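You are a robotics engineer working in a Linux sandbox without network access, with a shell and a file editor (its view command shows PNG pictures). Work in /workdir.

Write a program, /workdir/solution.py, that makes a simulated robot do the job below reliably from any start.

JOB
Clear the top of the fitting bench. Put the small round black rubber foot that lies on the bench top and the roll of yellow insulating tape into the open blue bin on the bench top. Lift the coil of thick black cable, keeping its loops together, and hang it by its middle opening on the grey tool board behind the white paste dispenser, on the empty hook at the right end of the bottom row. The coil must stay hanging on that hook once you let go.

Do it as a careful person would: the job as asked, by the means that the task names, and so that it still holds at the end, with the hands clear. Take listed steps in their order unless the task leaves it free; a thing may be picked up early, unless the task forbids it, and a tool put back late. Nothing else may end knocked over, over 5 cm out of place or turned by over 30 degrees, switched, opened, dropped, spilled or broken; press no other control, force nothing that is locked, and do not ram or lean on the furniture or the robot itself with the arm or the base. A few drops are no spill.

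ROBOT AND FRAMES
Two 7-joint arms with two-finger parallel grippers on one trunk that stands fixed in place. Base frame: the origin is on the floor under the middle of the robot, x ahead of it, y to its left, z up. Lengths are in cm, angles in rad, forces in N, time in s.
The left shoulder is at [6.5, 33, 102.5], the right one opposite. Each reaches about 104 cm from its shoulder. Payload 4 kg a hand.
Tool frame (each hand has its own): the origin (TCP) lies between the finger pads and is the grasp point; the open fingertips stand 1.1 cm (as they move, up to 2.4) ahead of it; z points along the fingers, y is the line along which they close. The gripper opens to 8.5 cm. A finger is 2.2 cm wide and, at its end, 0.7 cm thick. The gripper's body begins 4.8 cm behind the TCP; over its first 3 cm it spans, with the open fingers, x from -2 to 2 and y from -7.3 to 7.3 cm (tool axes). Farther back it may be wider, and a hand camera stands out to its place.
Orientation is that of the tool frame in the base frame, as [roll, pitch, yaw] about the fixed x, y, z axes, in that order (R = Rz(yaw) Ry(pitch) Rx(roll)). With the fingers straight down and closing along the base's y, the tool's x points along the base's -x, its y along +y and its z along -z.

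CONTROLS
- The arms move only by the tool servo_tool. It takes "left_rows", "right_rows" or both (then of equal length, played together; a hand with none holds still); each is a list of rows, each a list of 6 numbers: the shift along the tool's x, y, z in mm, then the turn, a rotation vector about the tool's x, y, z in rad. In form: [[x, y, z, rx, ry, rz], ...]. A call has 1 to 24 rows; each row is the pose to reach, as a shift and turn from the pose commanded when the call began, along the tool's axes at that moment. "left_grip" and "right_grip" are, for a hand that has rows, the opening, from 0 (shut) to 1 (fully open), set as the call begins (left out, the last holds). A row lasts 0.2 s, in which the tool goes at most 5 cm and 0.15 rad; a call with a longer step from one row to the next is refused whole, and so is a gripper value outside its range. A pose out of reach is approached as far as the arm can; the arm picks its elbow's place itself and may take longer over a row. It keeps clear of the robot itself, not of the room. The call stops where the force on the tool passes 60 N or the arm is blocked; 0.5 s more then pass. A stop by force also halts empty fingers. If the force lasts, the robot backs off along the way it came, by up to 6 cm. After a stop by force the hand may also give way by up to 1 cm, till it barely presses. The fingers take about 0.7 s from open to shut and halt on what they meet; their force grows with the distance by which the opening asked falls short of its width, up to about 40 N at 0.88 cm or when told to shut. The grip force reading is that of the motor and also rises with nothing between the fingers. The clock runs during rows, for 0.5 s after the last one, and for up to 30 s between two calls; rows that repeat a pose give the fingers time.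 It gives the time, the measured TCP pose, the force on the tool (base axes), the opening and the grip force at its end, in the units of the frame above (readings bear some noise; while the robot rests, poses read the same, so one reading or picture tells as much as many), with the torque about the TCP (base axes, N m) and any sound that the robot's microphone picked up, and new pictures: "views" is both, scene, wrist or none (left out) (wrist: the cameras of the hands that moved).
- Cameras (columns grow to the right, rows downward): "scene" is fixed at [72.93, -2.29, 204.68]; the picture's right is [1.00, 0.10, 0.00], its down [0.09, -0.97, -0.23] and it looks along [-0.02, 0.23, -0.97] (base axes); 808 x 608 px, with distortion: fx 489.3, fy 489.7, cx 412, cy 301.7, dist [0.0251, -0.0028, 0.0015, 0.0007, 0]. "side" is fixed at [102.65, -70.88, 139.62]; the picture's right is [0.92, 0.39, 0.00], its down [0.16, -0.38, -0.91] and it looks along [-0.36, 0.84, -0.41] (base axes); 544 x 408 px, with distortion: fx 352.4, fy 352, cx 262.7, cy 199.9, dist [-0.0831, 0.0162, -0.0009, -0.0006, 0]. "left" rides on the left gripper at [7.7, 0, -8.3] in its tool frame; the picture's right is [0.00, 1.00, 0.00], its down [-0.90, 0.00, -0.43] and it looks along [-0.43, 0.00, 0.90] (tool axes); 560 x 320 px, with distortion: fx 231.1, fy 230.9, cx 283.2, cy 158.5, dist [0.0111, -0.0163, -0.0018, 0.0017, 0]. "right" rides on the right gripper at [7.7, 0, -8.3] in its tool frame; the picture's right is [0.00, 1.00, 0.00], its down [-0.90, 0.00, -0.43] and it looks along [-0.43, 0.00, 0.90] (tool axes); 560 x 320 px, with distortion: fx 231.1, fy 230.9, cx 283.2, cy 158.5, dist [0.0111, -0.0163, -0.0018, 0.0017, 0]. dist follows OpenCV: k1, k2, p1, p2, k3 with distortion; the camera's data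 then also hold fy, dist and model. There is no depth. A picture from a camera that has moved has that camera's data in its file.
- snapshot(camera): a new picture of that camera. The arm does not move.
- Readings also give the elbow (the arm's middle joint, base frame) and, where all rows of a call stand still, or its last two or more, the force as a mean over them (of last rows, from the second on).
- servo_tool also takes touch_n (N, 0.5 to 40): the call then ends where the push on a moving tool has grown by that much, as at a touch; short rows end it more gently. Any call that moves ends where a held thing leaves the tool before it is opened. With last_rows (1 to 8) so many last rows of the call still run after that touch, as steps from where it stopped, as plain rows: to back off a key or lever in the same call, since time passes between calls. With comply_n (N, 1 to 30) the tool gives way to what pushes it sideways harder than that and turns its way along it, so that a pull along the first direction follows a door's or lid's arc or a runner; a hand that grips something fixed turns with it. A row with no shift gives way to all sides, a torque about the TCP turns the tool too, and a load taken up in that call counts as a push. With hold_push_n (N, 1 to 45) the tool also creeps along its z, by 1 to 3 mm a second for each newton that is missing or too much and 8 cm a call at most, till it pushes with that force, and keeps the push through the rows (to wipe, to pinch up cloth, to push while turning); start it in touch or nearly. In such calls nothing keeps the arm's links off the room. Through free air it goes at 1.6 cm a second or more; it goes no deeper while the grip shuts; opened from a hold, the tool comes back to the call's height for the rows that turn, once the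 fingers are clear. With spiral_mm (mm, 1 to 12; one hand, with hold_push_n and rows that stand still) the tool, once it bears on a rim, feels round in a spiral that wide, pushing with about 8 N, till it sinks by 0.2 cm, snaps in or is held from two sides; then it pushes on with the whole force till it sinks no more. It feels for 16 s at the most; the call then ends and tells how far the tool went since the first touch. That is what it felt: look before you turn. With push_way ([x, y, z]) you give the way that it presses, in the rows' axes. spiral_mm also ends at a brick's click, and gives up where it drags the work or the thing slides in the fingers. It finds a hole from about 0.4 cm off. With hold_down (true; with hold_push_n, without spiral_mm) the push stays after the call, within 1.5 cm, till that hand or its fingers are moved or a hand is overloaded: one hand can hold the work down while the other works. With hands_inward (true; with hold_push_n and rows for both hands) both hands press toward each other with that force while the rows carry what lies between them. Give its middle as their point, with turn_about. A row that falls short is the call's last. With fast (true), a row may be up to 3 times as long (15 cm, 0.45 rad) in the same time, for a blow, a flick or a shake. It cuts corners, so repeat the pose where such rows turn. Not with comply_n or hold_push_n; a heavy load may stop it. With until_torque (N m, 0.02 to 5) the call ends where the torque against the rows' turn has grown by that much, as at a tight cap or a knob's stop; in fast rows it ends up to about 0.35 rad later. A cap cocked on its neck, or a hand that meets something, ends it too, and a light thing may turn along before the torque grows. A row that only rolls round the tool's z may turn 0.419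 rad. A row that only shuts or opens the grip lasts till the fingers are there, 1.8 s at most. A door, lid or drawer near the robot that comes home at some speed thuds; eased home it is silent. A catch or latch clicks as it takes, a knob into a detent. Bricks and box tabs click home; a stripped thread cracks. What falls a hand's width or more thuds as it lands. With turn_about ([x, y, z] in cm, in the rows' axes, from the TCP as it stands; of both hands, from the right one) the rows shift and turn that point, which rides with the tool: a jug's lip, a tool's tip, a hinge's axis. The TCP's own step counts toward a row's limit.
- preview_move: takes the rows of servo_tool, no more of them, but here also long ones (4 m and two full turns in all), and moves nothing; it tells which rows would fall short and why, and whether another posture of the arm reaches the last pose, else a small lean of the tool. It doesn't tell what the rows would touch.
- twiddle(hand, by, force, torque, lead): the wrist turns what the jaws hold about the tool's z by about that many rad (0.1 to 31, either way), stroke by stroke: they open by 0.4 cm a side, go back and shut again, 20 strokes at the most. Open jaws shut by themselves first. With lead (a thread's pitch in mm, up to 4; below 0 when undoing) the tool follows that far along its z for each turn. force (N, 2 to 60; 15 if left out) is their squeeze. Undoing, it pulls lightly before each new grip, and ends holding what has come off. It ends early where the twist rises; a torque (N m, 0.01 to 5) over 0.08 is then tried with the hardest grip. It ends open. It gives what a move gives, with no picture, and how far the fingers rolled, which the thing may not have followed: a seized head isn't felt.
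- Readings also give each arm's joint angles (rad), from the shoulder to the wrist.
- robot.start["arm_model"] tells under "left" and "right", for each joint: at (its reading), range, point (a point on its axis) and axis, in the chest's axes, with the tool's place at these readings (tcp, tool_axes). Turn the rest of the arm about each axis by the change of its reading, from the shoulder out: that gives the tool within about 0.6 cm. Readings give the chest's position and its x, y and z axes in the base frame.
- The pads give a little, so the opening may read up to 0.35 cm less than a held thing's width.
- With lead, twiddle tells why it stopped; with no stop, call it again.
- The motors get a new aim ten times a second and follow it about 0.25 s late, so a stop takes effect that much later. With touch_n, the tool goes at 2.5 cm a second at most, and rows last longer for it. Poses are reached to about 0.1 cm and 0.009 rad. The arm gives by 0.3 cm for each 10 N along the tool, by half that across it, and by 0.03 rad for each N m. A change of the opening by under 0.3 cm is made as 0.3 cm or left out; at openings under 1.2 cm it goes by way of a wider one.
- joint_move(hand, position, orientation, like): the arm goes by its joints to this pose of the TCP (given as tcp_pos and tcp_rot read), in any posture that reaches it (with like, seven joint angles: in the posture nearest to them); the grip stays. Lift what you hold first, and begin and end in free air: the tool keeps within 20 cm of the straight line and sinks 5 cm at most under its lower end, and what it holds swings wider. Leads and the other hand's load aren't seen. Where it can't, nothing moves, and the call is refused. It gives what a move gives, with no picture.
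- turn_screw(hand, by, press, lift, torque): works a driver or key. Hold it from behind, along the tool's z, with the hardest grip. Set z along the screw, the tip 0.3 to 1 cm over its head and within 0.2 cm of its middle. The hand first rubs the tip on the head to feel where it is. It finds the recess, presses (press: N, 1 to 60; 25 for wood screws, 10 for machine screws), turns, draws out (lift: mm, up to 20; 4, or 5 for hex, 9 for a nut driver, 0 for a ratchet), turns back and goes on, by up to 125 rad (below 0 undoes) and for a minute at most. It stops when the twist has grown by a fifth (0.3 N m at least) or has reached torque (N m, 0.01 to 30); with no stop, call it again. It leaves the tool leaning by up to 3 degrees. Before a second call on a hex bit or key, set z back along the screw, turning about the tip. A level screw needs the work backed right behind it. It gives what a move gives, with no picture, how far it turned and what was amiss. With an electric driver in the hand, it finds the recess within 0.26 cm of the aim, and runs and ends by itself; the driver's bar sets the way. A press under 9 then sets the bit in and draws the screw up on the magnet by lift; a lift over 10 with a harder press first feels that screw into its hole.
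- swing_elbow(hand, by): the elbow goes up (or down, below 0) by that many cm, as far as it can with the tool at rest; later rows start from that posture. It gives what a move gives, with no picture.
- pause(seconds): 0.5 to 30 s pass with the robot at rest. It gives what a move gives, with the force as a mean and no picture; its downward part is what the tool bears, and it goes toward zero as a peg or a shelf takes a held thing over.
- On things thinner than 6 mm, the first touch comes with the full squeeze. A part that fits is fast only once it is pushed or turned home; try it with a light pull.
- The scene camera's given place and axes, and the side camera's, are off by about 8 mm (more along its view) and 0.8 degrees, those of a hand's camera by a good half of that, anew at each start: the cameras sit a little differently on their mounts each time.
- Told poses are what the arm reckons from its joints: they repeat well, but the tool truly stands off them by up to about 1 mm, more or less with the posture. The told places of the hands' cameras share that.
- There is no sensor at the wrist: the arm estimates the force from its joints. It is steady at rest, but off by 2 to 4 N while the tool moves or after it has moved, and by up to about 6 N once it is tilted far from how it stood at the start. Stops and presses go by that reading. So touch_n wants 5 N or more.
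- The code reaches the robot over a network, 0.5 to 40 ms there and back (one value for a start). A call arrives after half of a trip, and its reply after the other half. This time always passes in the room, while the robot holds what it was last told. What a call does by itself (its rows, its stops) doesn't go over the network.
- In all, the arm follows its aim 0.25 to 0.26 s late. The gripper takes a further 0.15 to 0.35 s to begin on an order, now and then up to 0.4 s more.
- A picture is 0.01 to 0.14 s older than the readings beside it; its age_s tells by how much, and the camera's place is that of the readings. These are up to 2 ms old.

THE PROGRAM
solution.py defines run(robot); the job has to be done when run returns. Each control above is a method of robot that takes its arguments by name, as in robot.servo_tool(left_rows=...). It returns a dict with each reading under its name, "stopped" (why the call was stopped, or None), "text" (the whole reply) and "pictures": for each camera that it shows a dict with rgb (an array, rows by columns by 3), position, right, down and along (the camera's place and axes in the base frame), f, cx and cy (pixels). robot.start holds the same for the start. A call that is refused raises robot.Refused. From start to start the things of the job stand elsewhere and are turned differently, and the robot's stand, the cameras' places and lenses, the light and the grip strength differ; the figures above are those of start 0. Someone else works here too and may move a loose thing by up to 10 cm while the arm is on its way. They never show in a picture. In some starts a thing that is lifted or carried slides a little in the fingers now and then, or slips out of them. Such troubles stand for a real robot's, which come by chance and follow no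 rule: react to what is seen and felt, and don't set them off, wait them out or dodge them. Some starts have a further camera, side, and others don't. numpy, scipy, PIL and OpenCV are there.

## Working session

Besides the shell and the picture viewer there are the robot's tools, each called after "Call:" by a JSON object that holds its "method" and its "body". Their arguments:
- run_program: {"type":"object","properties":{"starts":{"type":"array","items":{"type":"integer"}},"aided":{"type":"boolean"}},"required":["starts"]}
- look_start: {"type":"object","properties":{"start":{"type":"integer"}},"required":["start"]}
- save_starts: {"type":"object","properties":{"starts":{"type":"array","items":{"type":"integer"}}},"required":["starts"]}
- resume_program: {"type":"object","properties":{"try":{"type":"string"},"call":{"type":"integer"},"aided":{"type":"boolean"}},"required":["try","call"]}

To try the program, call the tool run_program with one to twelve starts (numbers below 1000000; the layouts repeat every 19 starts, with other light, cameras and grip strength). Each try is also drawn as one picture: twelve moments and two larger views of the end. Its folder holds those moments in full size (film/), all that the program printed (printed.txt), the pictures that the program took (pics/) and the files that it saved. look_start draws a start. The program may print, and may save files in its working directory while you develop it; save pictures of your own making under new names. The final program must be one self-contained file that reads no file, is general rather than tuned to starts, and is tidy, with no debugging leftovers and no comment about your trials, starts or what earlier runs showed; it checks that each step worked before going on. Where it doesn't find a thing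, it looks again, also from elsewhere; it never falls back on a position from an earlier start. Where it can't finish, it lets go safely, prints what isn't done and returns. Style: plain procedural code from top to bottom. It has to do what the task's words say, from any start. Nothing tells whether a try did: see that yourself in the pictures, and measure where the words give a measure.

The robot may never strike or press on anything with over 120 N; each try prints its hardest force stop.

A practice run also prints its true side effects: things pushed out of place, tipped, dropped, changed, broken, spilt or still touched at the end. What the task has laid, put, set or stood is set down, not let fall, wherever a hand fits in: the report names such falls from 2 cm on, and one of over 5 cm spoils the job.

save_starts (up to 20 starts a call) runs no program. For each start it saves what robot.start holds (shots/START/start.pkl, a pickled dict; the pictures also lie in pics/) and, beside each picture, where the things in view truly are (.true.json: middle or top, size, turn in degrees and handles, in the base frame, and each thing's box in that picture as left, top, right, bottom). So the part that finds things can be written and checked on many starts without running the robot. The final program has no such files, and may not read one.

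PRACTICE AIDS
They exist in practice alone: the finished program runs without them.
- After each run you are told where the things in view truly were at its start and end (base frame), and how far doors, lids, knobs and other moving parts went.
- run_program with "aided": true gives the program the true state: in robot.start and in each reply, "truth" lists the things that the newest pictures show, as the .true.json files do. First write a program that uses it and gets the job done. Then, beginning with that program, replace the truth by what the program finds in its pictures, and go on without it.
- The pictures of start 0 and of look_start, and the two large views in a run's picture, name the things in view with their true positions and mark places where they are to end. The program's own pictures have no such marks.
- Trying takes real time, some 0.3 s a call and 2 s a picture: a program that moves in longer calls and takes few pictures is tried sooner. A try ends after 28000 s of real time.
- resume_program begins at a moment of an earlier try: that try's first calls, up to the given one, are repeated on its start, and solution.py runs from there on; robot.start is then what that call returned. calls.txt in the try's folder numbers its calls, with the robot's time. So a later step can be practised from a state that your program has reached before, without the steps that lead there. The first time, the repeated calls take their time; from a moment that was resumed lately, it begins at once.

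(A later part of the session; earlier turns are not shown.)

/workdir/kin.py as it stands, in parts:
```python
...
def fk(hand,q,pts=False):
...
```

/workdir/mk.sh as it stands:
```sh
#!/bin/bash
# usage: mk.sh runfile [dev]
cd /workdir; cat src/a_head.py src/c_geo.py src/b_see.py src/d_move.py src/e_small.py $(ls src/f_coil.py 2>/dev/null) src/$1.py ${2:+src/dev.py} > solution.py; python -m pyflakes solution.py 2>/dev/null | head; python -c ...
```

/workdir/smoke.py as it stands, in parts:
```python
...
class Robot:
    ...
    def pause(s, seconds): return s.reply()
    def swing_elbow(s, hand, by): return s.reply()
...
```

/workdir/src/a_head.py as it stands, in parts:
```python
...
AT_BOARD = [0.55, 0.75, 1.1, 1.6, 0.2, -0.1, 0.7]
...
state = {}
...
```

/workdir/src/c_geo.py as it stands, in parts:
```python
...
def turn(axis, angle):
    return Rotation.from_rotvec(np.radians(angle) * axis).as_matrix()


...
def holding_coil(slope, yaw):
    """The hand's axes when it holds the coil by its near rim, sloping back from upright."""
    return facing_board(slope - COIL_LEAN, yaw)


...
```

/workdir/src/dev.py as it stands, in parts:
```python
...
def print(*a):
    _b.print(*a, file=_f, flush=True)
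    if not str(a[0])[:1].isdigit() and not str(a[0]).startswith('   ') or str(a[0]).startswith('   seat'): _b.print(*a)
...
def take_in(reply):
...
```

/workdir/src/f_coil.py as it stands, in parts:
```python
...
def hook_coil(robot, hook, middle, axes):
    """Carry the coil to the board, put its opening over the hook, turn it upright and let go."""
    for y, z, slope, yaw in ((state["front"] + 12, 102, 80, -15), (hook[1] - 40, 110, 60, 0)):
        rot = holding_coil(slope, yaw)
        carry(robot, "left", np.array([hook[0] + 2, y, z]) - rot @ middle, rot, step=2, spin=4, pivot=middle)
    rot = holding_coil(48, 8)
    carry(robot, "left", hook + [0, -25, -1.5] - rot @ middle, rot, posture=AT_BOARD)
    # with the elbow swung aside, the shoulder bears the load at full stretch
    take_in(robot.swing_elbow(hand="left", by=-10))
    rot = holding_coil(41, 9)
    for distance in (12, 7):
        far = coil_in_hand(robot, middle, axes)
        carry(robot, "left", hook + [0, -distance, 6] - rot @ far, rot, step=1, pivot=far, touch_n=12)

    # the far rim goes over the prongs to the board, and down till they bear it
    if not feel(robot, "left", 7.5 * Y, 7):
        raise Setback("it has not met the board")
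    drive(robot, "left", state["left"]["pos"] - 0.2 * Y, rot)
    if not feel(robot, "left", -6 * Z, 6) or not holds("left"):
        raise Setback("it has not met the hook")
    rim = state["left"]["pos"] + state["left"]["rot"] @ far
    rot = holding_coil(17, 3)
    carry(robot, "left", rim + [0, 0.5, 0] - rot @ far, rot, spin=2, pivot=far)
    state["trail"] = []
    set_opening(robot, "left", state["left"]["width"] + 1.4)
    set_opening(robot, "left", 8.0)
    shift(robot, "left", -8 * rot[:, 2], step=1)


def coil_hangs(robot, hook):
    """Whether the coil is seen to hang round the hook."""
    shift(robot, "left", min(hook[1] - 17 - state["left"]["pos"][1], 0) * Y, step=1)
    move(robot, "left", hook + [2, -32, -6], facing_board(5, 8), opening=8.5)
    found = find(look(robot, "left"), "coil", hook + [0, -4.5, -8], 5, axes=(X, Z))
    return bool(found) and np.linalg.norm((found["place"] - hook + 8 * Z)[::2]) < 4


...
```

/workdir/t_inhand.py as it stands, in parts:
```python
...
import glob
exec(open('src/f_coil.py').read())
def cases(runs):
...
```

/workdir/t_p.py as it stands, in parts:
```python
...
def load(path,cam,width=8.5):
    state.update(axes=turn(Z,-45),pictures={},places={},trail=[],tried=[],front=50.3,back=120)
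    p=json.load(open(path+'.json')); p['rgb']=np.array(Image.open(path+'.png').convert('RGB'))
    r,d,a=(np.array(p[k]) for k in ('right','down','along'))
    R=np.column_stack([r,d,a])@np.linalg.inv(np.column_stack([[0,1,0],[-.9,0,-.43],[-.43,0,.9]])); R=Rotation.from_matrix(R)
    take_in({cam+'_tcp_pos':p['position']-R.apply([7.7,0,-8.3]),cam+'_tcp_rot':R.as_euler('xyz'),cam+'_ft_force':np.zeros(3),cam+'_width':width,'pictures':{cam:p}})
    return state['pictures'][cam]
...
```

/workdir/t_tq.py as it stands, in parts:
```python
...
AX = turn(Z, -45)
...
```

```bash
cd /workdir && python - <<'E'
def sub(f,a,b,n=1):
    s=open(f).read(); assert s.count(a)==n,(f,a,s.count(a)); open(f,'w').write(s.replace(a,b))
sub('src/f_coil.py','''    rot = holding_coil(17, 3)
''','''    droop = np.degrees(np.arctan2(far[2], -far[1]))
    rot = holding_coil(20 - droop, 3)
''')
import pickle,numpy as np
L=pickle.load(open('runs/040_start58/log.pkl','rb')); e=L[-1]
print(np.degrees(np.arctan2(e['axes'][1,0],e['axes'][0,0])),e['front'])
E
grep -h "inhand far" runs/04*/trace.txt runs/037*/trace.txt | awk 'NR%2==0' | tr -d '\n' | sed 's/ *inhand far//g'; echo; grep "hook \[" runs/040_start58/trace.txt; sed -n 90,93p runs/040_start58/calls.txt
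```

```text
-44.25 47.94300573364222
 [ -1.6 -20.    6.1] [  0.5 -20.6   1.9] [ -1.1 -20.8   0.3] [ -0.1 -20.7   1.5] [ -0.1 -20.7   1.1] [  1.3 -18.9   2.4] [ -0.  -20.6   2.3] [ -1.  -20.7   1.8] [  0.3 -20.7   1.4] [ -0.1 -20.7   1.8] [ -0.7 -20.8   1.5] [  1.4 -20.7  -1.2] [ -0.1 -20.8   0.1] [ -0.1 -20.7   2.4] [ -0.5 -20.8   1.6] [ -0.5 -20.7   0.8] [  0.3 -20.7   0.9] [ -1.2 -20.7   0.5]
   hook [ 11.3 121.2 117.9] err [ 0.3 -0.6 -0.4]
90 180.7 s servo_tool
91 185.5 s servo_tool
92 190.0 s servo_tool
93 194.1 s servo_tool
```

```bash
cd /workdir && sed -i 's/holding_coil(20 - droop, 3)/holding_coil(min(17, 22 - droop), 3)/' src/f_coil.py && cat > src/z_t3.py <<'E'


def run(robot):
    state.update(axes=turn(Z, -44.25), pictures={}, places={}, trail=[], tried=[], front=47.94, back=120)
    take_in(robot.pause(seconds=0.5))
    state["trail"] = [state["left"]]
    rot = state["left"]["rot"]; hook = np.array([11.3, 121.2, 117.9])
    hook_coil(robot, hook, rot.T @ (np.array([-3.9, 60.9, 80]) - [6.7, 60.55, 80.45]), rot.T @ turn(Z, -2))
    print("hangs", coil_hangs(robot, hook))
E
./mk.sh z_t3 dev; rm -f trace.txt
```

```text
(no output)
```

Call:
{"method": "resume_program", "body": {"try": "040_start58", "call": 91, "aided": true}}

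```text
start 58: the program ran to its end; ended at 235 s after 20 calls; force stops 0; side effects: none; picture: runs/041_start58/film.png
truly, at the start (base frame, cm): rubber foot middle [72.8, 4.9, 78.8], turned -70.0 degrees; parts bin middle [88.6, -2.0, 82.8], turned 45.0 degrees; insulating tape middle [52.0, 23.7, 78.9], turned 45.0 degrees; tied cable coil middle [39.7, 45.8, 81.2], turned -55.0 degrees; bottom right middle tool board hook top [91.1, 77.8, 117.7], turned -45.0 degrees; paste dispenser lever middle [50.1, 64.3, 116.5], turned to -0.0 degrees (shut 0.0, open 70.0); paste dispenser ram middle [45.6, 66.8, 100.0], slid to -0.0 (shut 0.0, open 6.0)
truly, at the end (base frame, cm): rubber foot middle [85.8, 2.1, 80.7], turned 1.0 degrees; parts bin middle [88.5, -1.8, 82.9], turned 47.0 degrees; insulating tape middle [91.1, -0.6, 80.3], turned 30.0 degrees; tied cable coil middle [88.7, 74.9, 110.6], turned -136.0 degrees; bottom right middle tool board hook top [91.1, 77.8, 117.7], turned -45.0 degrees; paste dispenser lever middle [50.1, 64.3, 116.5], turned to -0.0 degrees (shut 0.0, open 70.0); paste dispenser ram middle [45.6, 66.8, 100.0], slid to -0.0 (shut 0.0, open 6.0); driver controller torque dial middle [90.1, 42.7, 82.0], turned to 0.0 degrees (shut 0.0, open 240.0); nut driver middle [76.8, 88.5, 127.6], turned -120.0 degrees; driver cord middle [74.6, 34.9, 78.6]; driver controller middle [98.6, 46.3, 84.1], turned -45.0 degrees; driver controller power switch middle [96.1, 36.7, 84.1], turned to -0.0 degrees (shut 0.0, open 60.0); mains cord middle [99.5, 61.7, 79.3]
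truly, parts that move: paste dispenser lever turns from 0 (shut) to 70 (open) degrees: -0 at the start, -0 to -0 on the way, -0 at the end; paste dispenser ram slides from 0 (shut) to 60 (open) mm: -0 at the start, -0 to -0 on the way, -0 at the end; screwdriver bit turns from 0 (shut) to 360 (open) degrees: 0 at the start, 0 to 2.3 on the way, 2.3 at the end; driver controller power switch turns from 0 (shut) to 60 (open) degrees: -0 at the start, -0 to -0 on the way, -0 at the end; driver controller torque dial turns from 0 (shut) to 240 (open) degrees: 0 at the start, 0 to 0 on the way, 0 at the end
hangs True
END coil [  9.8 115.7 110.6] 70
```

```bash
cd /workdir && sed -E 's/stopped in row ([0-9]+) \([a-z]+ hand\): /STOP\1 /; s/ +/ /g' runs/041_start58/trace.txt | cut -c1-150 | tail -24
```

```text
3 197 hook_coil/carry l [ 10.2 88.1 109.5] z [ 0.1 0.71 -0.7 ] F [ 2.2 -3.1 -6.5] w 4.44 g24 q [0.1 0.4 0.5 1.5 0.2 0.5 1. ] Ez 141 
 true coil [ 10. 97.8 114.3] tilt 28 yaw -143.0 tool [ -1.6 -10.2 3.5]
 inhand far [ -1.5 -20.2 6.3]
6 205 hook_coil/carry l [ 10.3 91.9 111.6] z [ 0.12 0.79 -0.6 ] F [ 2.6 -3.1 -5.9] w 4.44 g24 q [ 0.5 0.7 1.4 1.5 -1. 0.6 2. ] Ez 134 
 true coil [ 10.2 100.8 117.7] tilt 35 yaw -144.0 tool [ -1.5 -10.2 3.4]
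 inhand far [ -1.6 -20.1 6.3]
8 208 hook_coil/carry l [ 10.1 97. 111.6] z [ 0.12 0.79 -0.6 ] F [ 4.9 -2.9 -5.4] w 4.44 g24 q [ 0.3 0.8 1.3 1.4 -1.1 0.7 2. ] Ez 132 
 true coil [ 9.9 106. 117.7] tilt 35 yaw -144.0 tool [ -1.5 -10.2 3.5]
9 213 hook_coil/feel l [ 10.1 101.5 111.6] z [ 0.12 0.79 -0.6 ] F [ 5.6 -1.6 -4.6] w 4.44 g24 q [ 0.2 0.9 1.3 1.2 -1.1 0.7 1.9] Ez 130 STOP21 the forc
 true coil [ 9.9 110.5 117.6] tilt 35 yaw -144.0 tool [ -1.6 -10.2 3.4]
10 214 hook_coil/drive l [ 10.1 101.2 111.7] z [ 0.12 0.79 -0.6 ] F [ 4. -4.3 -6.1] w 4.44 g24 q [ 0.2 0.8 1.3 1.2 -1.1 0.7 1.9] Ez 130 
 true coil [ 10. 110.3 117.8] tilt 35 yaw -144.0 tool [ -1.5 -10.2 3.4]
11 218 hook_coil/feel l [ 10.2 101.2 109. ] z [ 0.13 0.8 -0.58] F [ 3.4 -2.4 -3.8] w 4.39 g24 q [ 0.2 0.8 1.2 1.3 -1.1 0.6 2. ] Ez 130 STOP15 the forc
 true coil [ 9.9 110. 115.2] tilt 36 yaw -143.0 tool [ -1.5 -10.1 3.4]
12 223 hook_coil/carry l [ 12.4 112. 101.2] z [ 0.06 1. -0.03] F [ 5.3 -3.3 -3.7] w 4.37 g24 q [ 0.2 1.6 1.7 1.2 -2.7 0.3 2.6] Ez 99 
 true coil [ 11.2 115.6 111.1] tilt 71 yaw -139.0 tool [ -1.4 -10. 3.3]
13 225 hook_coil/set_opening l [ 12.4 112. 101.4] z [ 0.06 1. -0.03] F [ 5.2 -3. 3.8] w 5.88 g1 q [ 0.2 1.7 1.8 1.2 -2.6 0.3 2.5] Ez 98 
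 true coil [ 11.1 115.5 110.6] tilt 70 yaw -137.0 tool [-1.5 -9.3 3.2]
14 228 hook_coil/set_opening l [ 12.3 112. 101.2] z [ 0.06 1. -0.03] F [ 4.5 -4.2 8.3] w 8.09 g0 q [ 0.2 1.7 1.8 1.2 -2.7 0.3 2.5] Ez 98 
15 230 hook_coil/shift l [ 11.9 103.9 101.2] z [ 0.06 1. -0.03] F [ 5.9 -2.1 8.3] w 8.09 g0 q [ 0.4 1.7 1.8 1.6 -2.7 0.5 2.4] Ez 95 
17 233 coil_hangs/move l [ 13.3 89.1 111.8] z [ 0.14 0.99 -0.09] F [ 5. -2.3 6.4] w 8.52 g0 q [ 0.7 1.5 2. 1.9 -2.4 0.7 2.5] Ez 105 
 find coil pic 2 [ 11.3 116.7 108.8] s0.63 yaw 76 err [ 0. 1.2 -1.8]
hangs True
END coil [ 9.8 115.7 110.6] 70
```

```bash
cd /workdir && cat > t_q.py <<'E'
import pickle,numpy as np,glob,sys
from t_tq import *
for f in sorted(glob.glob(f'runs/{sys.argv[1]}*/q.pkl')):
    Q,M_,ax=pickle.load(open(f,'rb'))
    q=[(w,np.array(l)) for c,w,l,r in Q if w.startswith(('hook_coil','coil_hangs','seat','withdraw'))]
    k=max(i for i,(w,_) in enumerate(q) if w=='hook_coil/hook_coil'); q=q[k:]
    A=np.array([x for _,x in q]); E=np.array([AX.T@fk('left',x,True)[2][3] for x in A]); j=E[:,2].argmin()
    print(f.split('/')[1],'swung',A[0][[2,4,5]],'q5',A[:,4].min().round(1),A[:,4].max().round(1),'q6',A[:,5].min().round(1),'q7',A[:,6].max().round(1),'lowE',E[j].round(0),q[j][0])
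E
python t_q.py 040; python t_q.py 037
```

```text
040_start58 swung [ 1.52 -1.05  0.81] q5 -2.4 -1.1 q6 0.2 q7 2.7 lowE [ 22.  32. 108.] coil_hangs/move
040_start64 swung [0.47 0.17 0.58] q5 -0.2 0.2 q6 -0.4 q7 1.2 lowE [ 12.  54. 115.] hook_coil/set_opening
040_start66 swung [ 1.42 -0.94  0.77] q5 -1.2 -0.6 q6 -1.2 q7 2.1 lowE [  2.  57. 123.] hook_coil/set_opening
040_start68 swung [ 1.16 -0.67  0.62] q5 -1.2 -0.5 q6 -1.2 q7 2.0 lowE [  1.  58. 123.] hook_coil/carry
040_start71 swung [ 1.49 -0.97  0.91] q5 -1.5 -0.9 q6 -0.7 q7 2.2 lowE [ 14.  53. 105.] hook_coil/carry
040_start73 swung [0.42 0.   0.49] q5 -1.1 0.0 q6 -1.0 q7 1.9 lowE [  1.  57. 125.] hook_coil/carry
040_start76 swung [ 1.29 -0.71  0.82] q5 -0.9 -0.6 q6 -0.2 q7 1.6 lowE [ 15.  52. 108.] hook_coil/carry
040_start77 swung [ 1.2  -0.73  0.66] q5 -1.2 -0.6 q6 -1.2 q7 2.1 lowE [  2.  57. 124.] hook_coil/carry
040_start90 swung [ 0.76 -0.13  0.67] q5 -0.4 -0.1 q6 -0.2 q7 1.3 lowE [ 14.  53. 110.] hook_coil/set_opening
040_start95 swung [ 0.94 -0.33  0.68] q5 -0.6 -0.3 q6 -0.3 q7 1.4 lowE [ 13.  53. 111.] hook_coil/carry
037_start44 swung [ 1.59 -1.19  0.9 ] q5 -2.5 -1.2 q6 0.4 q7 2.8 lowE [ 22.  38. 106.] coil_hangs/move
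037_start45 swung [0.49 0.21 0.59] q5 -0.2 0.2 q6 -0.3 q7 1.1 lowE [ 11.  54. 115.] hook_coil/carry
037_start48 swung [0.53 0.14 0.52] q5 -0.6 0.1 q6 -0.5 q7 1.3 lowE [  9.  55. 117.] hook_coil/carry
037_start50 swung [ 1.18 -0.7   0.7 ] q5 -1.3 -0.6 q6 -0.9 q7 2.0 lowE [  9.  54. 119.] hook_coil/set_opening
037_start51 swung [ 1.43 -1.02  0.78] q5 -2.5 -1.0 q6 0.3 q7 2.7 lowE [ 18.  46. 106.] hook_coil/shift
037_start53 swung [ 1.33 -0.82  0.7 ] q5 -1.2 -0.6 q6 -1.2 q7 2.1 lowE [  3.  57. 123.] hook_coil/set_opening
037_start54 swung [0.54 0.1  0.46] q5 -1.0 0.1 q6 -0.7 q7 1.6 lowE [  6.  56. 122.] hook_coil/carry
037_start55 swung [0.51 0.13 0.52] q5 -0.5 0.1 q6 -0.5 q7 1.3 lowE [  9.  55. 118.] hook_coil/carry
```

```bash
cd /workdir && cat > t_tq3.py <<'E'
from t_tq import *
def sol(p,R,q3):
    def f(x):
        q = np.r_[x[:2], q3, x[2:]]; a, b = fk('left', q); return np.r_[a - AX @ p, 30 * Rot.from_matrix((AX @ R).T @ b).as_rotvec()]
    r = least_squares(f, [0.3, .6 + q3 / 4, 1.2, -.3, .7, 1.3]); return np.r_[r.x[:2], q3, r.x[2:]]
R=holding_coil(48,8); mid=np.array([0,-10.4,-.3]); like=None
for ht in (19.4,14.4,9.4,4.4):
    p=np.array([ht,122,118.3])+[0,-25,-1.5]-R@mid
    S=[sol(p,R,q3) for q3 in np.arange(.4,1.6,.05)]
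    if like is None: like=S[15].round(2); print('like',like)
    print(ht,min(S,key=lambda q:np.sum((q-like)**2)))
E
python t_tq3.py; grep -n "AT_BOARD" src/[a-f]_*.py
```

```text
like [ 0.48  0.76  1.15  1.27 -0.61  0.72  1.48]
19.4 [ 0.48  0.76  1.15  1.27 -0.61  0.72  1.48]
14.4 [ 0.44  0.66  1.1   1.39 -0.59  0.63  1.57]
9.4 [ 0.41  0.6   1.1   1.5  -0.64  0.58  1.72]
4.4 [ 0.33  0.52  1.05  1.58 -0.65  0.53  1.83]
src/a_head.py:35:AT_BOARD = [0.55, 0.75, 1.1, 1.6, 0.2, -0.1, 0.7]
src/f_coil.py:15:    swing(robot, "left", afar, rot, AT_BOARD)
src/f_coil.py:145:    carry(robot, "left", hook + [0, -25, -1.5] - rot @ middle, rot, posture=AT_BOARD)
```

```bash
cd /workdir && python - <<'E'
def sub(f,a,b,n=1):
    s=open(f).read(); assert s.count(a)==n,(f,a,s.count(a)); open(f,'w').write(s.replace(a,b))
sub('src/f_coil.py','''posture=AT_BOARD)
    # with the elbow swung aside, the shoulder bears the load at full stretch
    take_in(robot.swing_elbow(hand="left", by=-10))
''','''posture=ELBOW_ASIDE)
''')
sub('src/a_head.py','''AT_BOARD = [0.55, 0.75, 1.1, 1.6, 0.2, -0.1, 0.7]
''','''AT_BOARD = [0.55, 0.75, 1.1, 1.6, 0.2, -0.1, 0.7]
ELBOW_ASIDE = [0.45, 0.7, 1.1, 1.3, -0.6, 0.7, 1.5]     # eases the shoulder of a loaded arm at full stretch
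''')
E
./mk.sh z_main && python smoke.py 8 | tail -2; ./mk.sh z_main dev; rm -f trace.txt
```

```text
Not done: the bin is nowhere to be seen; the bin is nowhere to be seen; the hook is not to be seen
calls 34
```

Call:
{"method": "run_program", "body": {"starts": [114,109,82,92,88,59,60,61,62,65], "aided": true}}

```text
start 114: the program ran to its end; ended at 212 s after 100 calls; force stops 0; side effects: none; picture: runs/042_start114/film.png
truly, at the start (base frame, cm): rubber foot middle [62.9, 13.0, 78.8], turned 26.0 degrees; parts bin middle [95.6, -9.1, 82.8], turned 45.0 degrees; insulating tape middle [70.1, 4.3, 78.9], turned 135.0 degrees; tied cable coil middle [51.2, 35.6, 81.2], turned 135.0 degrees; bottom right middle tool board hook top [98.2, 70.7, 117.7], turned -45.0 degrees; paste dispenser lever middle [57.2, 57.2, 116.5], turned to -0.0 degrees (shut 0.0, open 70.0); paste dispenser ram middle [52.7, 59.8, 100.0], slid to -0.0 (shut 0.0, open 6.0)
truly, at the end (base frame, cm): rubber foot middle [92.3, -5.6, 80.7], turned 29.0 degrees; parts bin middle [95.3, -8.9, 82.9], turned 45.0 degrees; insulating tape middle [98.3, -7.5, 80.3], turned 109.0 degrees; tied cable coil middle [96.9, 68.2, 110.2], turned 33.0 degrees; bottom right middle tool board hook top [98.2, 70.7, 117.7], turned -45.0 degrees; paste dispenser lever middle [57.2, 57.2, 116.5], turned to -0.0 degrees (shut 0.0, open 70.0); paste dispenser ram middle [52.7, 59.8, 100.0], slid to -0.0 (shut 0.0, open 6.0); driver cord middle [81.7, 27.8, 78.6]; electric screwdriver middle [79.1, 8.4, 79.8], turned -45.0 degrees; driver controller torque dial middle [97.1, 35.6, 82.0], turned to 0.0 degrees (shut 0.0, open 240.0)
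truly, parts that move: paste dispenser lever turns from 0 (shut) to 70 (open) degrees: -0 at the start, -0 to -0 on the way, -0 at the end; paste dispenser ram slides from 0 (shut) to 60 (open) mm: -0 at the start, -0 to -0 on the way, -0 at the end; screwdriver bit turns from 0 (shut) to 360 (open) degrees: 0 at the start, 0 to 0.1 on the way, 0.1 at the end; driver controller torque dial turns from 0 (shut) to 240 (open) degrees: 0 at the start, 0 to 0 on the way, 0 at the end; driver controller power switch turns from 0 (shut) to 60 (open) degrees: -0 at the start, -0 to -0 on the way, -0 at the end
grip at 0 w 3.56 > 3.56 g21
   seat [ 0.  -6.7  3. ]
The foot and the tape lie in the bin, and the coil hangs.
END coil [ 20.3 116.7 110.2] 77

start 109: the program ran to its end; ended at 224 s after 107 calls; force stops 0; side effects: none; picture: runs/042_start109/film.png
truly, at the start (base frame, cm): rubber foot middle [73.8, -1.8, 78.8], turned 97.0 degrees; parts bin middle [95.6, -9.1, 82.8], turned 45.0 degrees; insulating tape middle [61.5, 19.0, 78.9], turned 101.0 degrees; tied cable coil middle [51.2, 35.6, 81.2], turned 135.0 degrees; bottom right middle tool board hook top [98.2, 70.7, 117.7], turned -45.0 degrees; paste dispenser lever middle [57.2, 57.2, 116.5], turned to -0.0 degrees (shut 0.0, open 70.0)
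truly, at the end (base frame, cm): rubber foot middle [92.4, -5.5, 80.7], turned 107.0 degrees; parts bin middle [95.2, -9.2, 82.9], turned 44.0 degrees; insulating tape middle [98.3, -7.6, 80.4], turned 58.0 degrees; tied cable coil middle [96.7, 68.8, 110.2], turned 45.0 degrees; bottom right middle tool board hook top [98.2, 70.7, 117.7], turned -45.0 degrees; paste dispenser lever middle [57.2, 57.2, 116.5], turned to -0.0 degrees (shut 0.0, open 70.0); paste dispenser ram middle [52.7, 59.8, 100.0], slid to -0.0 (shut 0.0, open 6.0); driver cord middle [81.7, 27.8, 78.6]; electric screwdriver middle [79.1, 8.4, 79.8], turned -45.0 degrees; driver controller torque dial middle [97.1, 35.6, 82.0], turned to 0.0 degrees (shut 0.0, open 240.0)
truly, parts that move: paste dispenser lever turns from 0 (shut) to 70 (open) degrees: -0 at the start, -0 to -0 on the way, -0 at the end; paste dispenser ram slides from 0 (shut) to 60 (open) mm: -0 at the start, -0 to -0 on the way, -0 at the end; screwdriver bit turns from 0 (shut) to 360 (open) degrees: 0 at the start, 0 to 0 on the way, 0 at the end; driver controller power switch turns from 0 (shut) to 60 (open) degrees: -0 at the start, -0 to -0 on the way, -0 at the end; driver controller torque dial turns from 0 (shut) to 240 (open) degrees: 0 at the start, 0 to 0 on the way, 0 at the end
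coil: it is no longer where it was
grip at 0 w 3.60 > 3.60 g43
   seat [ 0.  -7.3  2.9]
The foot and the tape lie in the bin, and the coil hangs.
END coil [ 19.7 117.  110.2] 78

start 82: the program ran to its end; ended at 220 s after 100 calls; force stops 0; side effects: none; picture: runs/042_start82/film.png
truly, at the start (base frame, cm): rubber foot middle [56.4, 16.1, 78.8], turned -93.0 degrees; parts bin middle [85.0, 1.6, 82.8], turned 45.0 degrees; insulating tape middle [50.3, 29.2, 78.9], turned 50.0 degrees; tied cable coil middle [59.1, 56.9, 81.2], turned -140.0 degrees; bottom right middle tool board hook top [87.6, 81.3, 117.7], turned -45.0 degrees; paste dispenser lever middle [46.6, 67.8, 116.5], turned to -0.0 degrees (shut 0.0, open 70.0); paste dispenser ram middle [42.1, 70.4, 100.0], slid to -0.0 (shut 0.0, open 6.0)
truly, at the end (base frame, cm): rubber foot middle [82.5, 4.6, 80.6], turned -82.0 degrees; parts bin middle [84.9, 1.6, 82.8], turned 45.0 degrees; insulating tape middle [88.5, 2.2, 80.2], turned 47.0 degrees; tied cable coil middle [86.1, 78.4, 110.7], turned -120.0 degrees; bottom right middle tool board hook top [87.6, 81.3, 117.7], turned -45.0 degrees; paste dispenser lever middle [46.6, 67.8, 116.5], turned to -0.0 degrees (shut 0.0, open 70.0); paste dispenser ram middle [42.1, 70.4, 100.0], slid to -0.0 (shut 0.0, open 6.0); driver cord middle [71.1, 38.5, 78.7]; electric screwdriver middle [68.6, 19.1, 79.8], turned -45.0 degrees; driver controller torque dial middle [86.5, 46.2, 82.0], turned to 0.0 degrees (shut 0.0, open 240.0)
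truly, parts that move: paste dispenser lever turns from 0 (shut) to 70 (open) degrees: -0 at the start, -0 to -0 on the way, -0 at the end; paste dispenser ram slides from 0 (shut) to 60 (open) mm: -0 at the start, -0 to -0 on the way, -0 at the end; screwdriver bit turns from 0 (shut) to 360 (open) degrees: 0 at the start, 0 to 0.4 on the way, 0.3 at the end; driver controller torque dial turns from 0 (shut) to 240 (open) degrees: 0 at the start, 0 to 0 on the way, 0 at the end; driver controller power switch turns from 0 (shut) to 60 (open) degrees: -0 at the start, -0 to -0 on the way, -0 at the end; cooling fan rotor turns from 0 (shut) to 360 (open) degrees: 0 at the start, 0 to 0 on the way, 0 at the end
grip at -0 w 3.67 > 3.54 g34
   seat [-0.5 -7.6  3. ]
The foot and the tape lie in the bin, and the coil hangs.
END coil [  5.4 116.3 110.7] 76

start 92: the program ran to its end; ended at 209 s after 100 calls; force stops 0; side effects: none; picture: runs/042_start92/film.png
truly, at the start (base frame, cm): rubber foot middle [54.9, 17.8, 78.8], turned 31.0 degrees; parts bin middle [85.0, 1.6, 82.8], turned 45.0 degrees; insulating tape middle [52.3, 28.8, 78.9], turned 67.0 degrees; tied cable coil middle [54.7, 53.7, 81.2], turned 47.0 degrees; bottom right middle tool board hook top [87.6, 81.3, 117.7], turned -45.0 degrees; paste dispenser lever middle [46.6, 67.8, 116.5], turned to -0.0 degrees (shut 0.0, open 70.0); paste dispenser ram middle [42.1, 70.4, 100.0], slid to -0.0 (shut 0.0, open 6.0)
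truly, at the end (base frame, cm): rubber foot middle [81.8, 5.2, 80.7], turned 50.0 degrees; parts bin middle [84.6, 1.7, 82.8], turned 45.0 degrees; insulating tape middle [86.4, 1.5, 80.3], turned 47.0 degrees; tied cable coil middle [86.0, 78.6, 110.3], turned 42.0 degrees; bottom right middle tool board hook top [87.6, 81.3, 117.7], turned -45.0 degrees; paste dispenser lever middle [46.6, 67.8, 116.5], turned to -0.0 degrees (shut 0.0, open 70.0); paste dispenser ram middle [42.1, 70.4, 100.0], slid to -0.0 (shut 0.0, open 6.0); driver cord middle [71.0, 38.6, 78.6]; electric screwdriver middle [68.3, 19.3, 79.8], turned -46.0 degrees; driver controller torque dial middle [86.5, 46.2, 82.0], turned to 0.0 degrees (shut 0.0, open 240.0)
truly, parts that move: paste dispenser lever turns from 0 (shut) to 70 (open) degrees: -0 at the start, -0 to -0 on the way, -0 at the end; paste dispenser ram slides from 0 (shut) to 60 (open) mm: -0 at the start, -0 to -0 on the way, -0 at the end; screwdriver bit turns from 0 (shut) to 360 (open) degrees: 0 at the start, 0 to 0.2 on the way, 0.2 at the end; driver controller torque dial turns from 0 (shut) to 240 (open) degrees: 0 at the start, 0 to 0 on the way, 0 at the end; driver controller power switch turns from 0 (shut) to 60 (open) degrees: -0 at the start, -0 to -0 on the way, -0 at the end
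grip at 0 w 3.64 > 3.64 g24
   seat [ 0.1 -7.7  2.8]
The foot and the tape lie in the bin, and the coil hangs.
END coil [  5.2 116.4 110.3] 74

start 88: the program ran to its end; ended at 261 s after 129 calls; force stops 0; side effects: none; picture: runs/042_start88/film.png
truly, at the start (base frame, cm): rubber foot middle [57.4, 25.4, 78.8], turned 145.0 degrees; parts bin middle [92.1, -5.5, 82.8], turned 45.0 degrees; insulating tape middle [69.7, 4.4, 78.9], turned 58.0 degrees; tied cable coil middle [47.6, 39.1, 81.2], turned 135.0 degrees; bottom right middle tool board hook top [94.7, 74.2, 117.7], turned -45.0 degrees; paste dispenser lever middle [53.7, 60.7, 116.5], turned to -0.0 degrees (shut 0.0, open 70.0); paste dispenser ram middle [49.2, 63.3, 100.0], slid to -0.0 (shut 0.0, open 6.0)
truly, at the end (base frame, cm): rubber foot middle [88.9, -1.4, 80.7], turned 118.0 degrees; parts bin middle [92.2, -4.9, 82.9], turned 48.0 degrees; insulating tape middle [94.4, -2.3, 80.5], turned 25.0 degrees; tied cable coil middle [93.2, 71.4, 110.3], turned 41.0 degrees; bottom right middle tool board hook top [94.7, 74.2, 117.7], turned -45.0 degrees; paste dispenser lever middle [53.7, 60.7, 116.5], turned to -0.0 degrees (shut 0.0, open 70.0); paste dispenser ram middle [49.2, 63.3, 100.0], slid to -0.0 (shut 0.0, open 6.0); driver cord middle [78.1, 31.4, 78.7]; electric screwdriver middle [75.6, 12.1, 79.8], turned -45.0 degrees; driver controller torque dial middle [93.6, 39.1, 82.0], turned to 0.0 degrees (shut 0.0, open 240.0)
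truly, parts that move: paste dispenser lever turns from 0 (shut) to 70 (open) degrees: -0 at the start, -0 to -0 on the way, -0 at the end; paste dispenser ram slides from 0 (shut) to 60 (open) mm: -0 at the start, -0 to -0 on the way, -0 at the end; screwdriver bit turns from 0 (shut) to 360 (open) degrees: 0 at the start, 0 to 2.1 on the way, 1.9 at the end; driver controller torque dial turns from 0 (shut) to 240 (open) degrees: 0 at the start, 0 to 0 on the way, 0 at the end; driver controller power switch turns from 0 (shut) to 60 (open) degrees: -0 at the start, -0 to -0 on the way, -0 at the end
tape: it has slipped out of the fingers
tape: the tape is no longer where it was
grip at -0 w 3.55 > 3.52 g36
   seat [ 0.2 -7.5  2.9]
The foot and the tape lie in the bin, and the coil hangs.
END coil [ 15.4 116.4 110.3] 74

start 59: the program ran to its end; ended at 215 s after 100 calls; force stops 0; side effects: none; picture: runs/042_start59/film.png
truly, at the start (base frame, cm): rubber foot middle [64.1, 8.2, 78.8], turned 151.0 degrees; parts bin middle [88.6, -2.0, 82.8], turned 45.0 degrees; insulating tape middle [58.5, 22.3, 78.9], turned -13.0 degrees; tied cable coil middle [43.2, 40.3, 81.2], turned 43.0 degrees; bottom right middle tool board hook top [91.1, 77.8, 117.7], turned -45.0 degrees; paste dispenser lever middle [50.1, 64.3, 116.5], turned to -0.0 degrees (shut 0.0, open 70.0); paste dispenser ram middle [45.6, 66.8, 100.0], slid to -0.0 (shut 0.0, open 6.0)
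truly, at the end (base frame, cm): rubber foot middle [84.8, 1.6, 80.7], turned 159.0 degrees; parts bin middle [88.2, -1.7, 82.9], turned 45.0 degrees; insulating tape middle [90.9, 0.4, 80.4], turned -13.0 degrees; tied cable coil middle [89.6, 75.2, 110.3], turned 41.0 degrees; bottom right middle tool board hook top [91.1, 77.8, 117.7], turned -45.0 degrees; paste dispenser lever middle [50.1, 64.3, 116.5], turned to -0.0 degrees (shut 0.0, open 70.0); paste dispenser ram middle [45.6, 66.8, 100.0], slid to -0.0 (shut 0.0, open 6.0); driver cord middle [74.5, 35.0, 78.7]; electric screwdriver middle [71.9, 15.7, 79.8], turned -45.0 degrees
truly, parts that move: paste dispenser lever turns from 0 (shut) to 70 (open) degrees: -0 at the start, -0 to -0 on the way, -0 at the end; paste dispenser ram slides from 0 (shut) to 60 (open) mm: -0 at the start, -0 to -0 on the way, -0 at the end; screwdriver bit turns from 0 (shut) to 360 (open) degrees: 0 at the start, 0 to 1 on the way, 0.9 at the end; driver controller power switch turns from 0 (shut) to 60 (open) degrees: -0 at the start, -0 to -0 on the way, -0 at the end; driver controller torque dial turns from 0 (shut) to 240 (open) degrees: 0 at the start, 0 to 0 on the way, 0 at the end
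grip at 0 w 3.53 > 3.53 g28
SHORT [-0.  0.  1.] 
SHORT [ 0.1 -0.1 -0.9] 
   seat [-0.1 -7.8  3.3]
The foot and the tape lie in the bin, and the coil hangs.
END coil [ 10.2 116.5 110.3] 75

start 60: the program ran to its end; ended at 230 s after 112 calls; force stops 0; side effects: none; picture: runs/042_start60/film.png
truly, at the start (base frame, cm): rubber foot middle [61.9, 11.5, 78.8], turned -33.0 degrees; parts bin middle [88.6, -2.0, 82.8], turned 45.0 degrees; insulating tape middle [57.7, 18.2, 78.9], turned 86.0 degrees; tied cable coil middle [46.3, 41.2, 81.2], turned -129.0 degrees; bottom right middle tool board hook top [91.1, 77.8, 117.7], turned -45.0 degrees; paste dispenser lever middle [50.1, 64.3, 116.5], turned to -0.0 degrees (shut 0.0, open 70.0)
truly, at the end (base frame, cm): rubber foot middle [84.5, 1.5, 80.7], turned -56.0 degrees; parts bin middle [88.1, -1.9, 82.8], turned 44.0 degrees; insulating tape middle [90.5, 0.4, 80.4], turned 104.0 degrees; tied cable coil middle [89.3, 75.5, 110.3], turned -135.0 degrees; bottom right middle tool board hook top [91.1, 77.8, 117.7], turned -45.0 degrees; paste dispenser lever middle [50.1, 64.3, 116.5], turned to -0.0 degrees (shut 0.0, open 70.0); paste dispenser ram middle [45.6, 66.8, 100.0], slid to -0.0 (shut 0.0, open 6.0); driver cord middle [74.5, 35.0, 78.7]; electric screwdriver middle [71.8, 15.8, 79.8], turned -45.0 degrees; driver controller torque dial middle [90.1, 42.7, 82.0], turned to 0.0 degrees (shut 0.0, open 240.0)
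truly, parts that move: paste dispenser lever turns from 0 (shut) to 70 (open) degrees: -0 at the start, -0 to -0 on the way, -0 at the end; paste dispenser ram slides from 0 (shut) to 60 (open) mm: -0 at the start, -0 to -0 on the way, -0 at the end; screwdriver bit turns from 0 (shut) to 360 (open) degrees: 0 at the start, 0 to 3.6 on the way, 3.4 at the end; driver controller power switch turns from 0 (shut) to 60 (open) degrees: -0 at the start, -0 to -0 on the way, -0 at the end; driver controller torque dial turns from 0 (shut) to 240 (open) degrees: 0 at the start, 0 to 0 on the way, 0 at the end
tape: the tape is no longer where it was
grip at 0 w 3.73 > 3.73 g33
   seat [ 0.1 -8.2  3. ]
The foot and the tape lie in the bin, and the coil hangs.
END coil [  9.8 116.5 110.3] 75

start 61: the program ran to its end; ended at 221 s after 100 calls; force stops 0; side effects: none; picture: runs/042_start61/film.png
truly, at the start (base frame, cm): rubber foot middle [60.5, 13.1, 78.8], turned 49.0 degrees; parts bin middle [88.6, -2.0, 82.8], turned 45.0 degrees; insulating tape middle [55.7, 19.7, 78.9], turned 171.0 degrees; tied cable coil middle [50.1, 43.3, 81.2], turned 127.0 degrees; bottom right middle tool board hook top [91.1, 77.8, 117.7], turned -45.0 degrees; paste dispenser lever middle [50.1, 64.3, 116.5], turned to -0.0 degrees (shut 0.0, open 70.0); paste dispenser ram middle [45.6, 66.8, 100.0], slid to -0.0 (shut 0.0, open 6.0)
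truly, at the end (base frame, cm): rubber foot middle [84.7, 0.4, 80.7], turned 17.0 degrees; parts bin middle [88.0, -2.0, 82.9], turned 44.0 degrees; insulating tape middle [90.6, -0.6, 80.4], turned 170.0 degrees; tied cable coil middle [89.5, 75.3, 110.3], turned 45.0 degrees; bottom right middle tool board hook top [91.1, 77.8, 117.7], turned -45.0 degrees; paste dispenser lever middle [50.1, 64.3, 116.5], turned to -0.0 degrees (shut 0.0, open 70.0); paste dispenser ram middle [45.6, 66.8, 100.0], slid to -0.0 (shut 0.0, open 6.0); driver cord middle [74.6, 34.9, 78.6]; electric screwdriver middle [72.0, 15.5, 79.8], turned -45.0 degrees; driver controller torque dial middle [90.1, 42.7, 82.0], turned to 0.0 degrees (shut 0.0, open 240.0)
truly, parts that move: paste dispenser lever turns from 0 (shut) to 70 (open) degrees: -0 at the start, -0 to -0 on the way, -0 at the end; paste dispenser ram slides from 0 (shut) to 60 (open) mm: -0 at the start, -0 to -0 on the way, -0 at the end; screwdriver bit turns from 0 (shut) to 360 (open) degrees: 0 at the start, 0 to 0.2 on the way, 0.2 at the end; driver controller torque dial turns from 0 (shut) to 240 (open) degrees: 0 at the start, 0 to 0 on the way, 0 at the end; driver controller power switch turns from 0 (shut) to 60 (open) degrees: -0 at the start, -0 to -0 on the way, -0 at the end
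grip at -0 w 3.68 > 3.63 g38
SHORT [-0.1  0.1  1.1] 
SHORT [ 0.1 -0.1 -1.1] 
   seat [ 0.  -8.   3.1]
The foot and the tape lie in the bin, and the coil hangs.
END coil [ 10.  116.5 110.3] 75

start 62: the program ran to its end; ended at 215 s after 100 calls; force stops 0; side effects: none; picture: runs/042_start62/film.png
truly, at the start (base frame, cm): rubber foot middle [57.8, 19.3, 78.8], turned -123.0 degrees; parts bin middle [88.6, -2.0, 82.8], turned 45.0 degrees; insulating tape middle [50.4, 24.8, 78.9], turned -42.0 degrees; tied cable coil middle [44.1, 42.7, 81.2], turned 135.0 degrees; bottom right middle tool board hook top [91.1, 77.8, 117.7], turned -45.0 degrees; paste dispenser lever middle [50.1, 64.3, 116.5], turned to -0.0 degrees (shut 0.0, open 70.0); paste dispenser ram middle [45.6, 66.8, 100.0], slid to -0.0 (shut 0.0, open 6.0)
truly, at the end (base frame, cm): rubber foot middle [84.9, 1.7, 80.8], turned -149.0 degrees; parts bin middle [88.4, -1.7, 82.9], turned 46.0 degrees; insulating tape middle [91.5, 0.9, 80.4], turned -51.0 degrees; tied cable coil middle [89.5, 75.6, 110.2], turned 45.0 degrees; bottom right middle tool board hook top [91.1, 77.8, 117.7], turned -45.0 degrees; paste dispenser lever middle [50.1, 64.3, 116.5], turned to -0.0 degrees (shut 0.0, open 70.0); paste dispenser ram middle [45.6, 66.8, 100.0], slid to -0.0 (shut 0.0, open 6.0); driver cord middle [74.6, 34.9, 78.6]; electric screwdriver middle [72.1, 15.5, 79.8], turned -45.0 degrees; driver controller torque dial middle [90.1, 42.7, 82.0], turned to 0.0 degrees (shut 0.0, open 240.0)
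truly, parts that move: paste dispenser lever turns from 0 (shut) to 70 (open) degrees: -0 at the start, -0 to -0 on the way, -0 at the end; paste dispenser ram slides from 0 (shut) to 60 (open) mm: -0 at the start, -0 to -0 on the way, -0 at the end; screwdriver bit turns from 0 (shut) to 360 (open) degrees: 0 at the start, 0 to 0.3 on the way, 0.2 at the end; driver controller torque dial turns from 0 (shut) to 240 (open) degrees: 0 at the start, 0 to 0 on the way, 0 at the end; driver controller power switch turns from 0 (shut) to 60 (open) degrees: -0 at the start, -0 to -0 on the way, -0 at the end
grip at -0 w 3.65 > 3.65 g25
SHORT [-0.1 -0.   1.1] 
SHORT [ 0.2 -0.  -1.1] 
   seat [ 0.1 -7.9  3.1]
The foot and the tape lie in the bin, and the coil hangs.
END coil [  9.8 116.7 110.2] 76

start 65: the program ran to its end; ended at 260 s after 130 calls; force stops 0; side effects: none; picture: runs/042_start65/film.png
truly, at the start (base frame, cm): rubber foot middle [65.4, 7.4, 78.8], turned -113.0 degrees; parts bin middle [88.6, -2.0, 82.8], turned 45.0 degrees; insulating tape middle [54.0, 23.3, 78.9], turned 126.0 degrees; tied cable coil middle [43.0, 43.9, 81.2], turned 107.0 degrees; bottom right middle tool board hook top [91.1, 77.8, 117.7], turned -45.0 degrees; paste dispenser lever middle [50.1, 64.3, 116.5], turned to -0.0 degrees (shut 0.0, open 70.0); paste dispenser ram middle [45.6, 66.8, 100.0], slid to -0.0 (shut 0.0, open 6.0)
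truly, at the end (base frame, cm): rubber foot middle [84.8, 2.5, 80.8], turned -101.0 degrees; parts bin middle [88.0, -1.6, 82.9], turned 43.0 degrees; insulating tape middle [90.6, 1.3, 80.5], turned 123.0 degrees; tied cable coil middle [89.5, 74.8, 110.4], turned 40.0 degrees; bottom right middle tool board hook top [91.1, 77.8, 117.7], turned -45.0 degrees; paste dispenser lever middle [50.1, 64.3, 116.5], turned to -0.0 degrees (shut 0.0, open 70.0); paste dispenser ram middle [45.6, 66.8, 100.0], slid to -0.0 (shut 0.0, open 6.0); driver cord middle [74.5, 35.0, 78.7]; electric screwdriver middle [71.8, 15.9, 79.8], turned -44.0 degrees
truly, parts that move: paste dispenser lever turns from 0 (shut) to 70 (open) degrees: -0 at the start, -0 to -0 on the way, -0 at the end; paste dispenser ram slides from 0 (shut) to 60 (open) mm: -0 at the start, -0 to -0 on the way, -0 at the end; screwdriver bit turns from 0 (shut) to 360 (open) degrees: 0 at the start, 0 to 0.8 on the way, 0.7 at the end; driver controller power switch turns from 0 (shut) to 60 (open) degrees: -0 at the start, -0 to -0 on the way, -0 at the end; driver controller torque dial turns from 0 (shut) to 240 (open) degrees: 0 at the start, 0 to 0 on the way, 0 at the end
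foot: the foot is no longer where it was
coil: it has slipped out of the fingers
grip at -0 w 3.56 > 3.56 g43
SHORT [-0.1 -0.   1. ] 
SHORT [ 0.2 -0.1 -1.2] 
   seat [ 0.4 -8.1  3.1]
The foot and the tape lie in the bin, and the coil hangs.
END coil [ 10.4 116.2 110.4] 73
```

```bash
cd /workdir && ./mk.sh z_main && rm -f trace.txt && wc -l solution.py && awk 'length>120' solution.py && python smoke.py 8 | tail -2
```

```text
885 solution.py
Not done: the bin is nowhere to be seen; the bin is nowhere to be seen; the hook is not to be seen
calls 34
```

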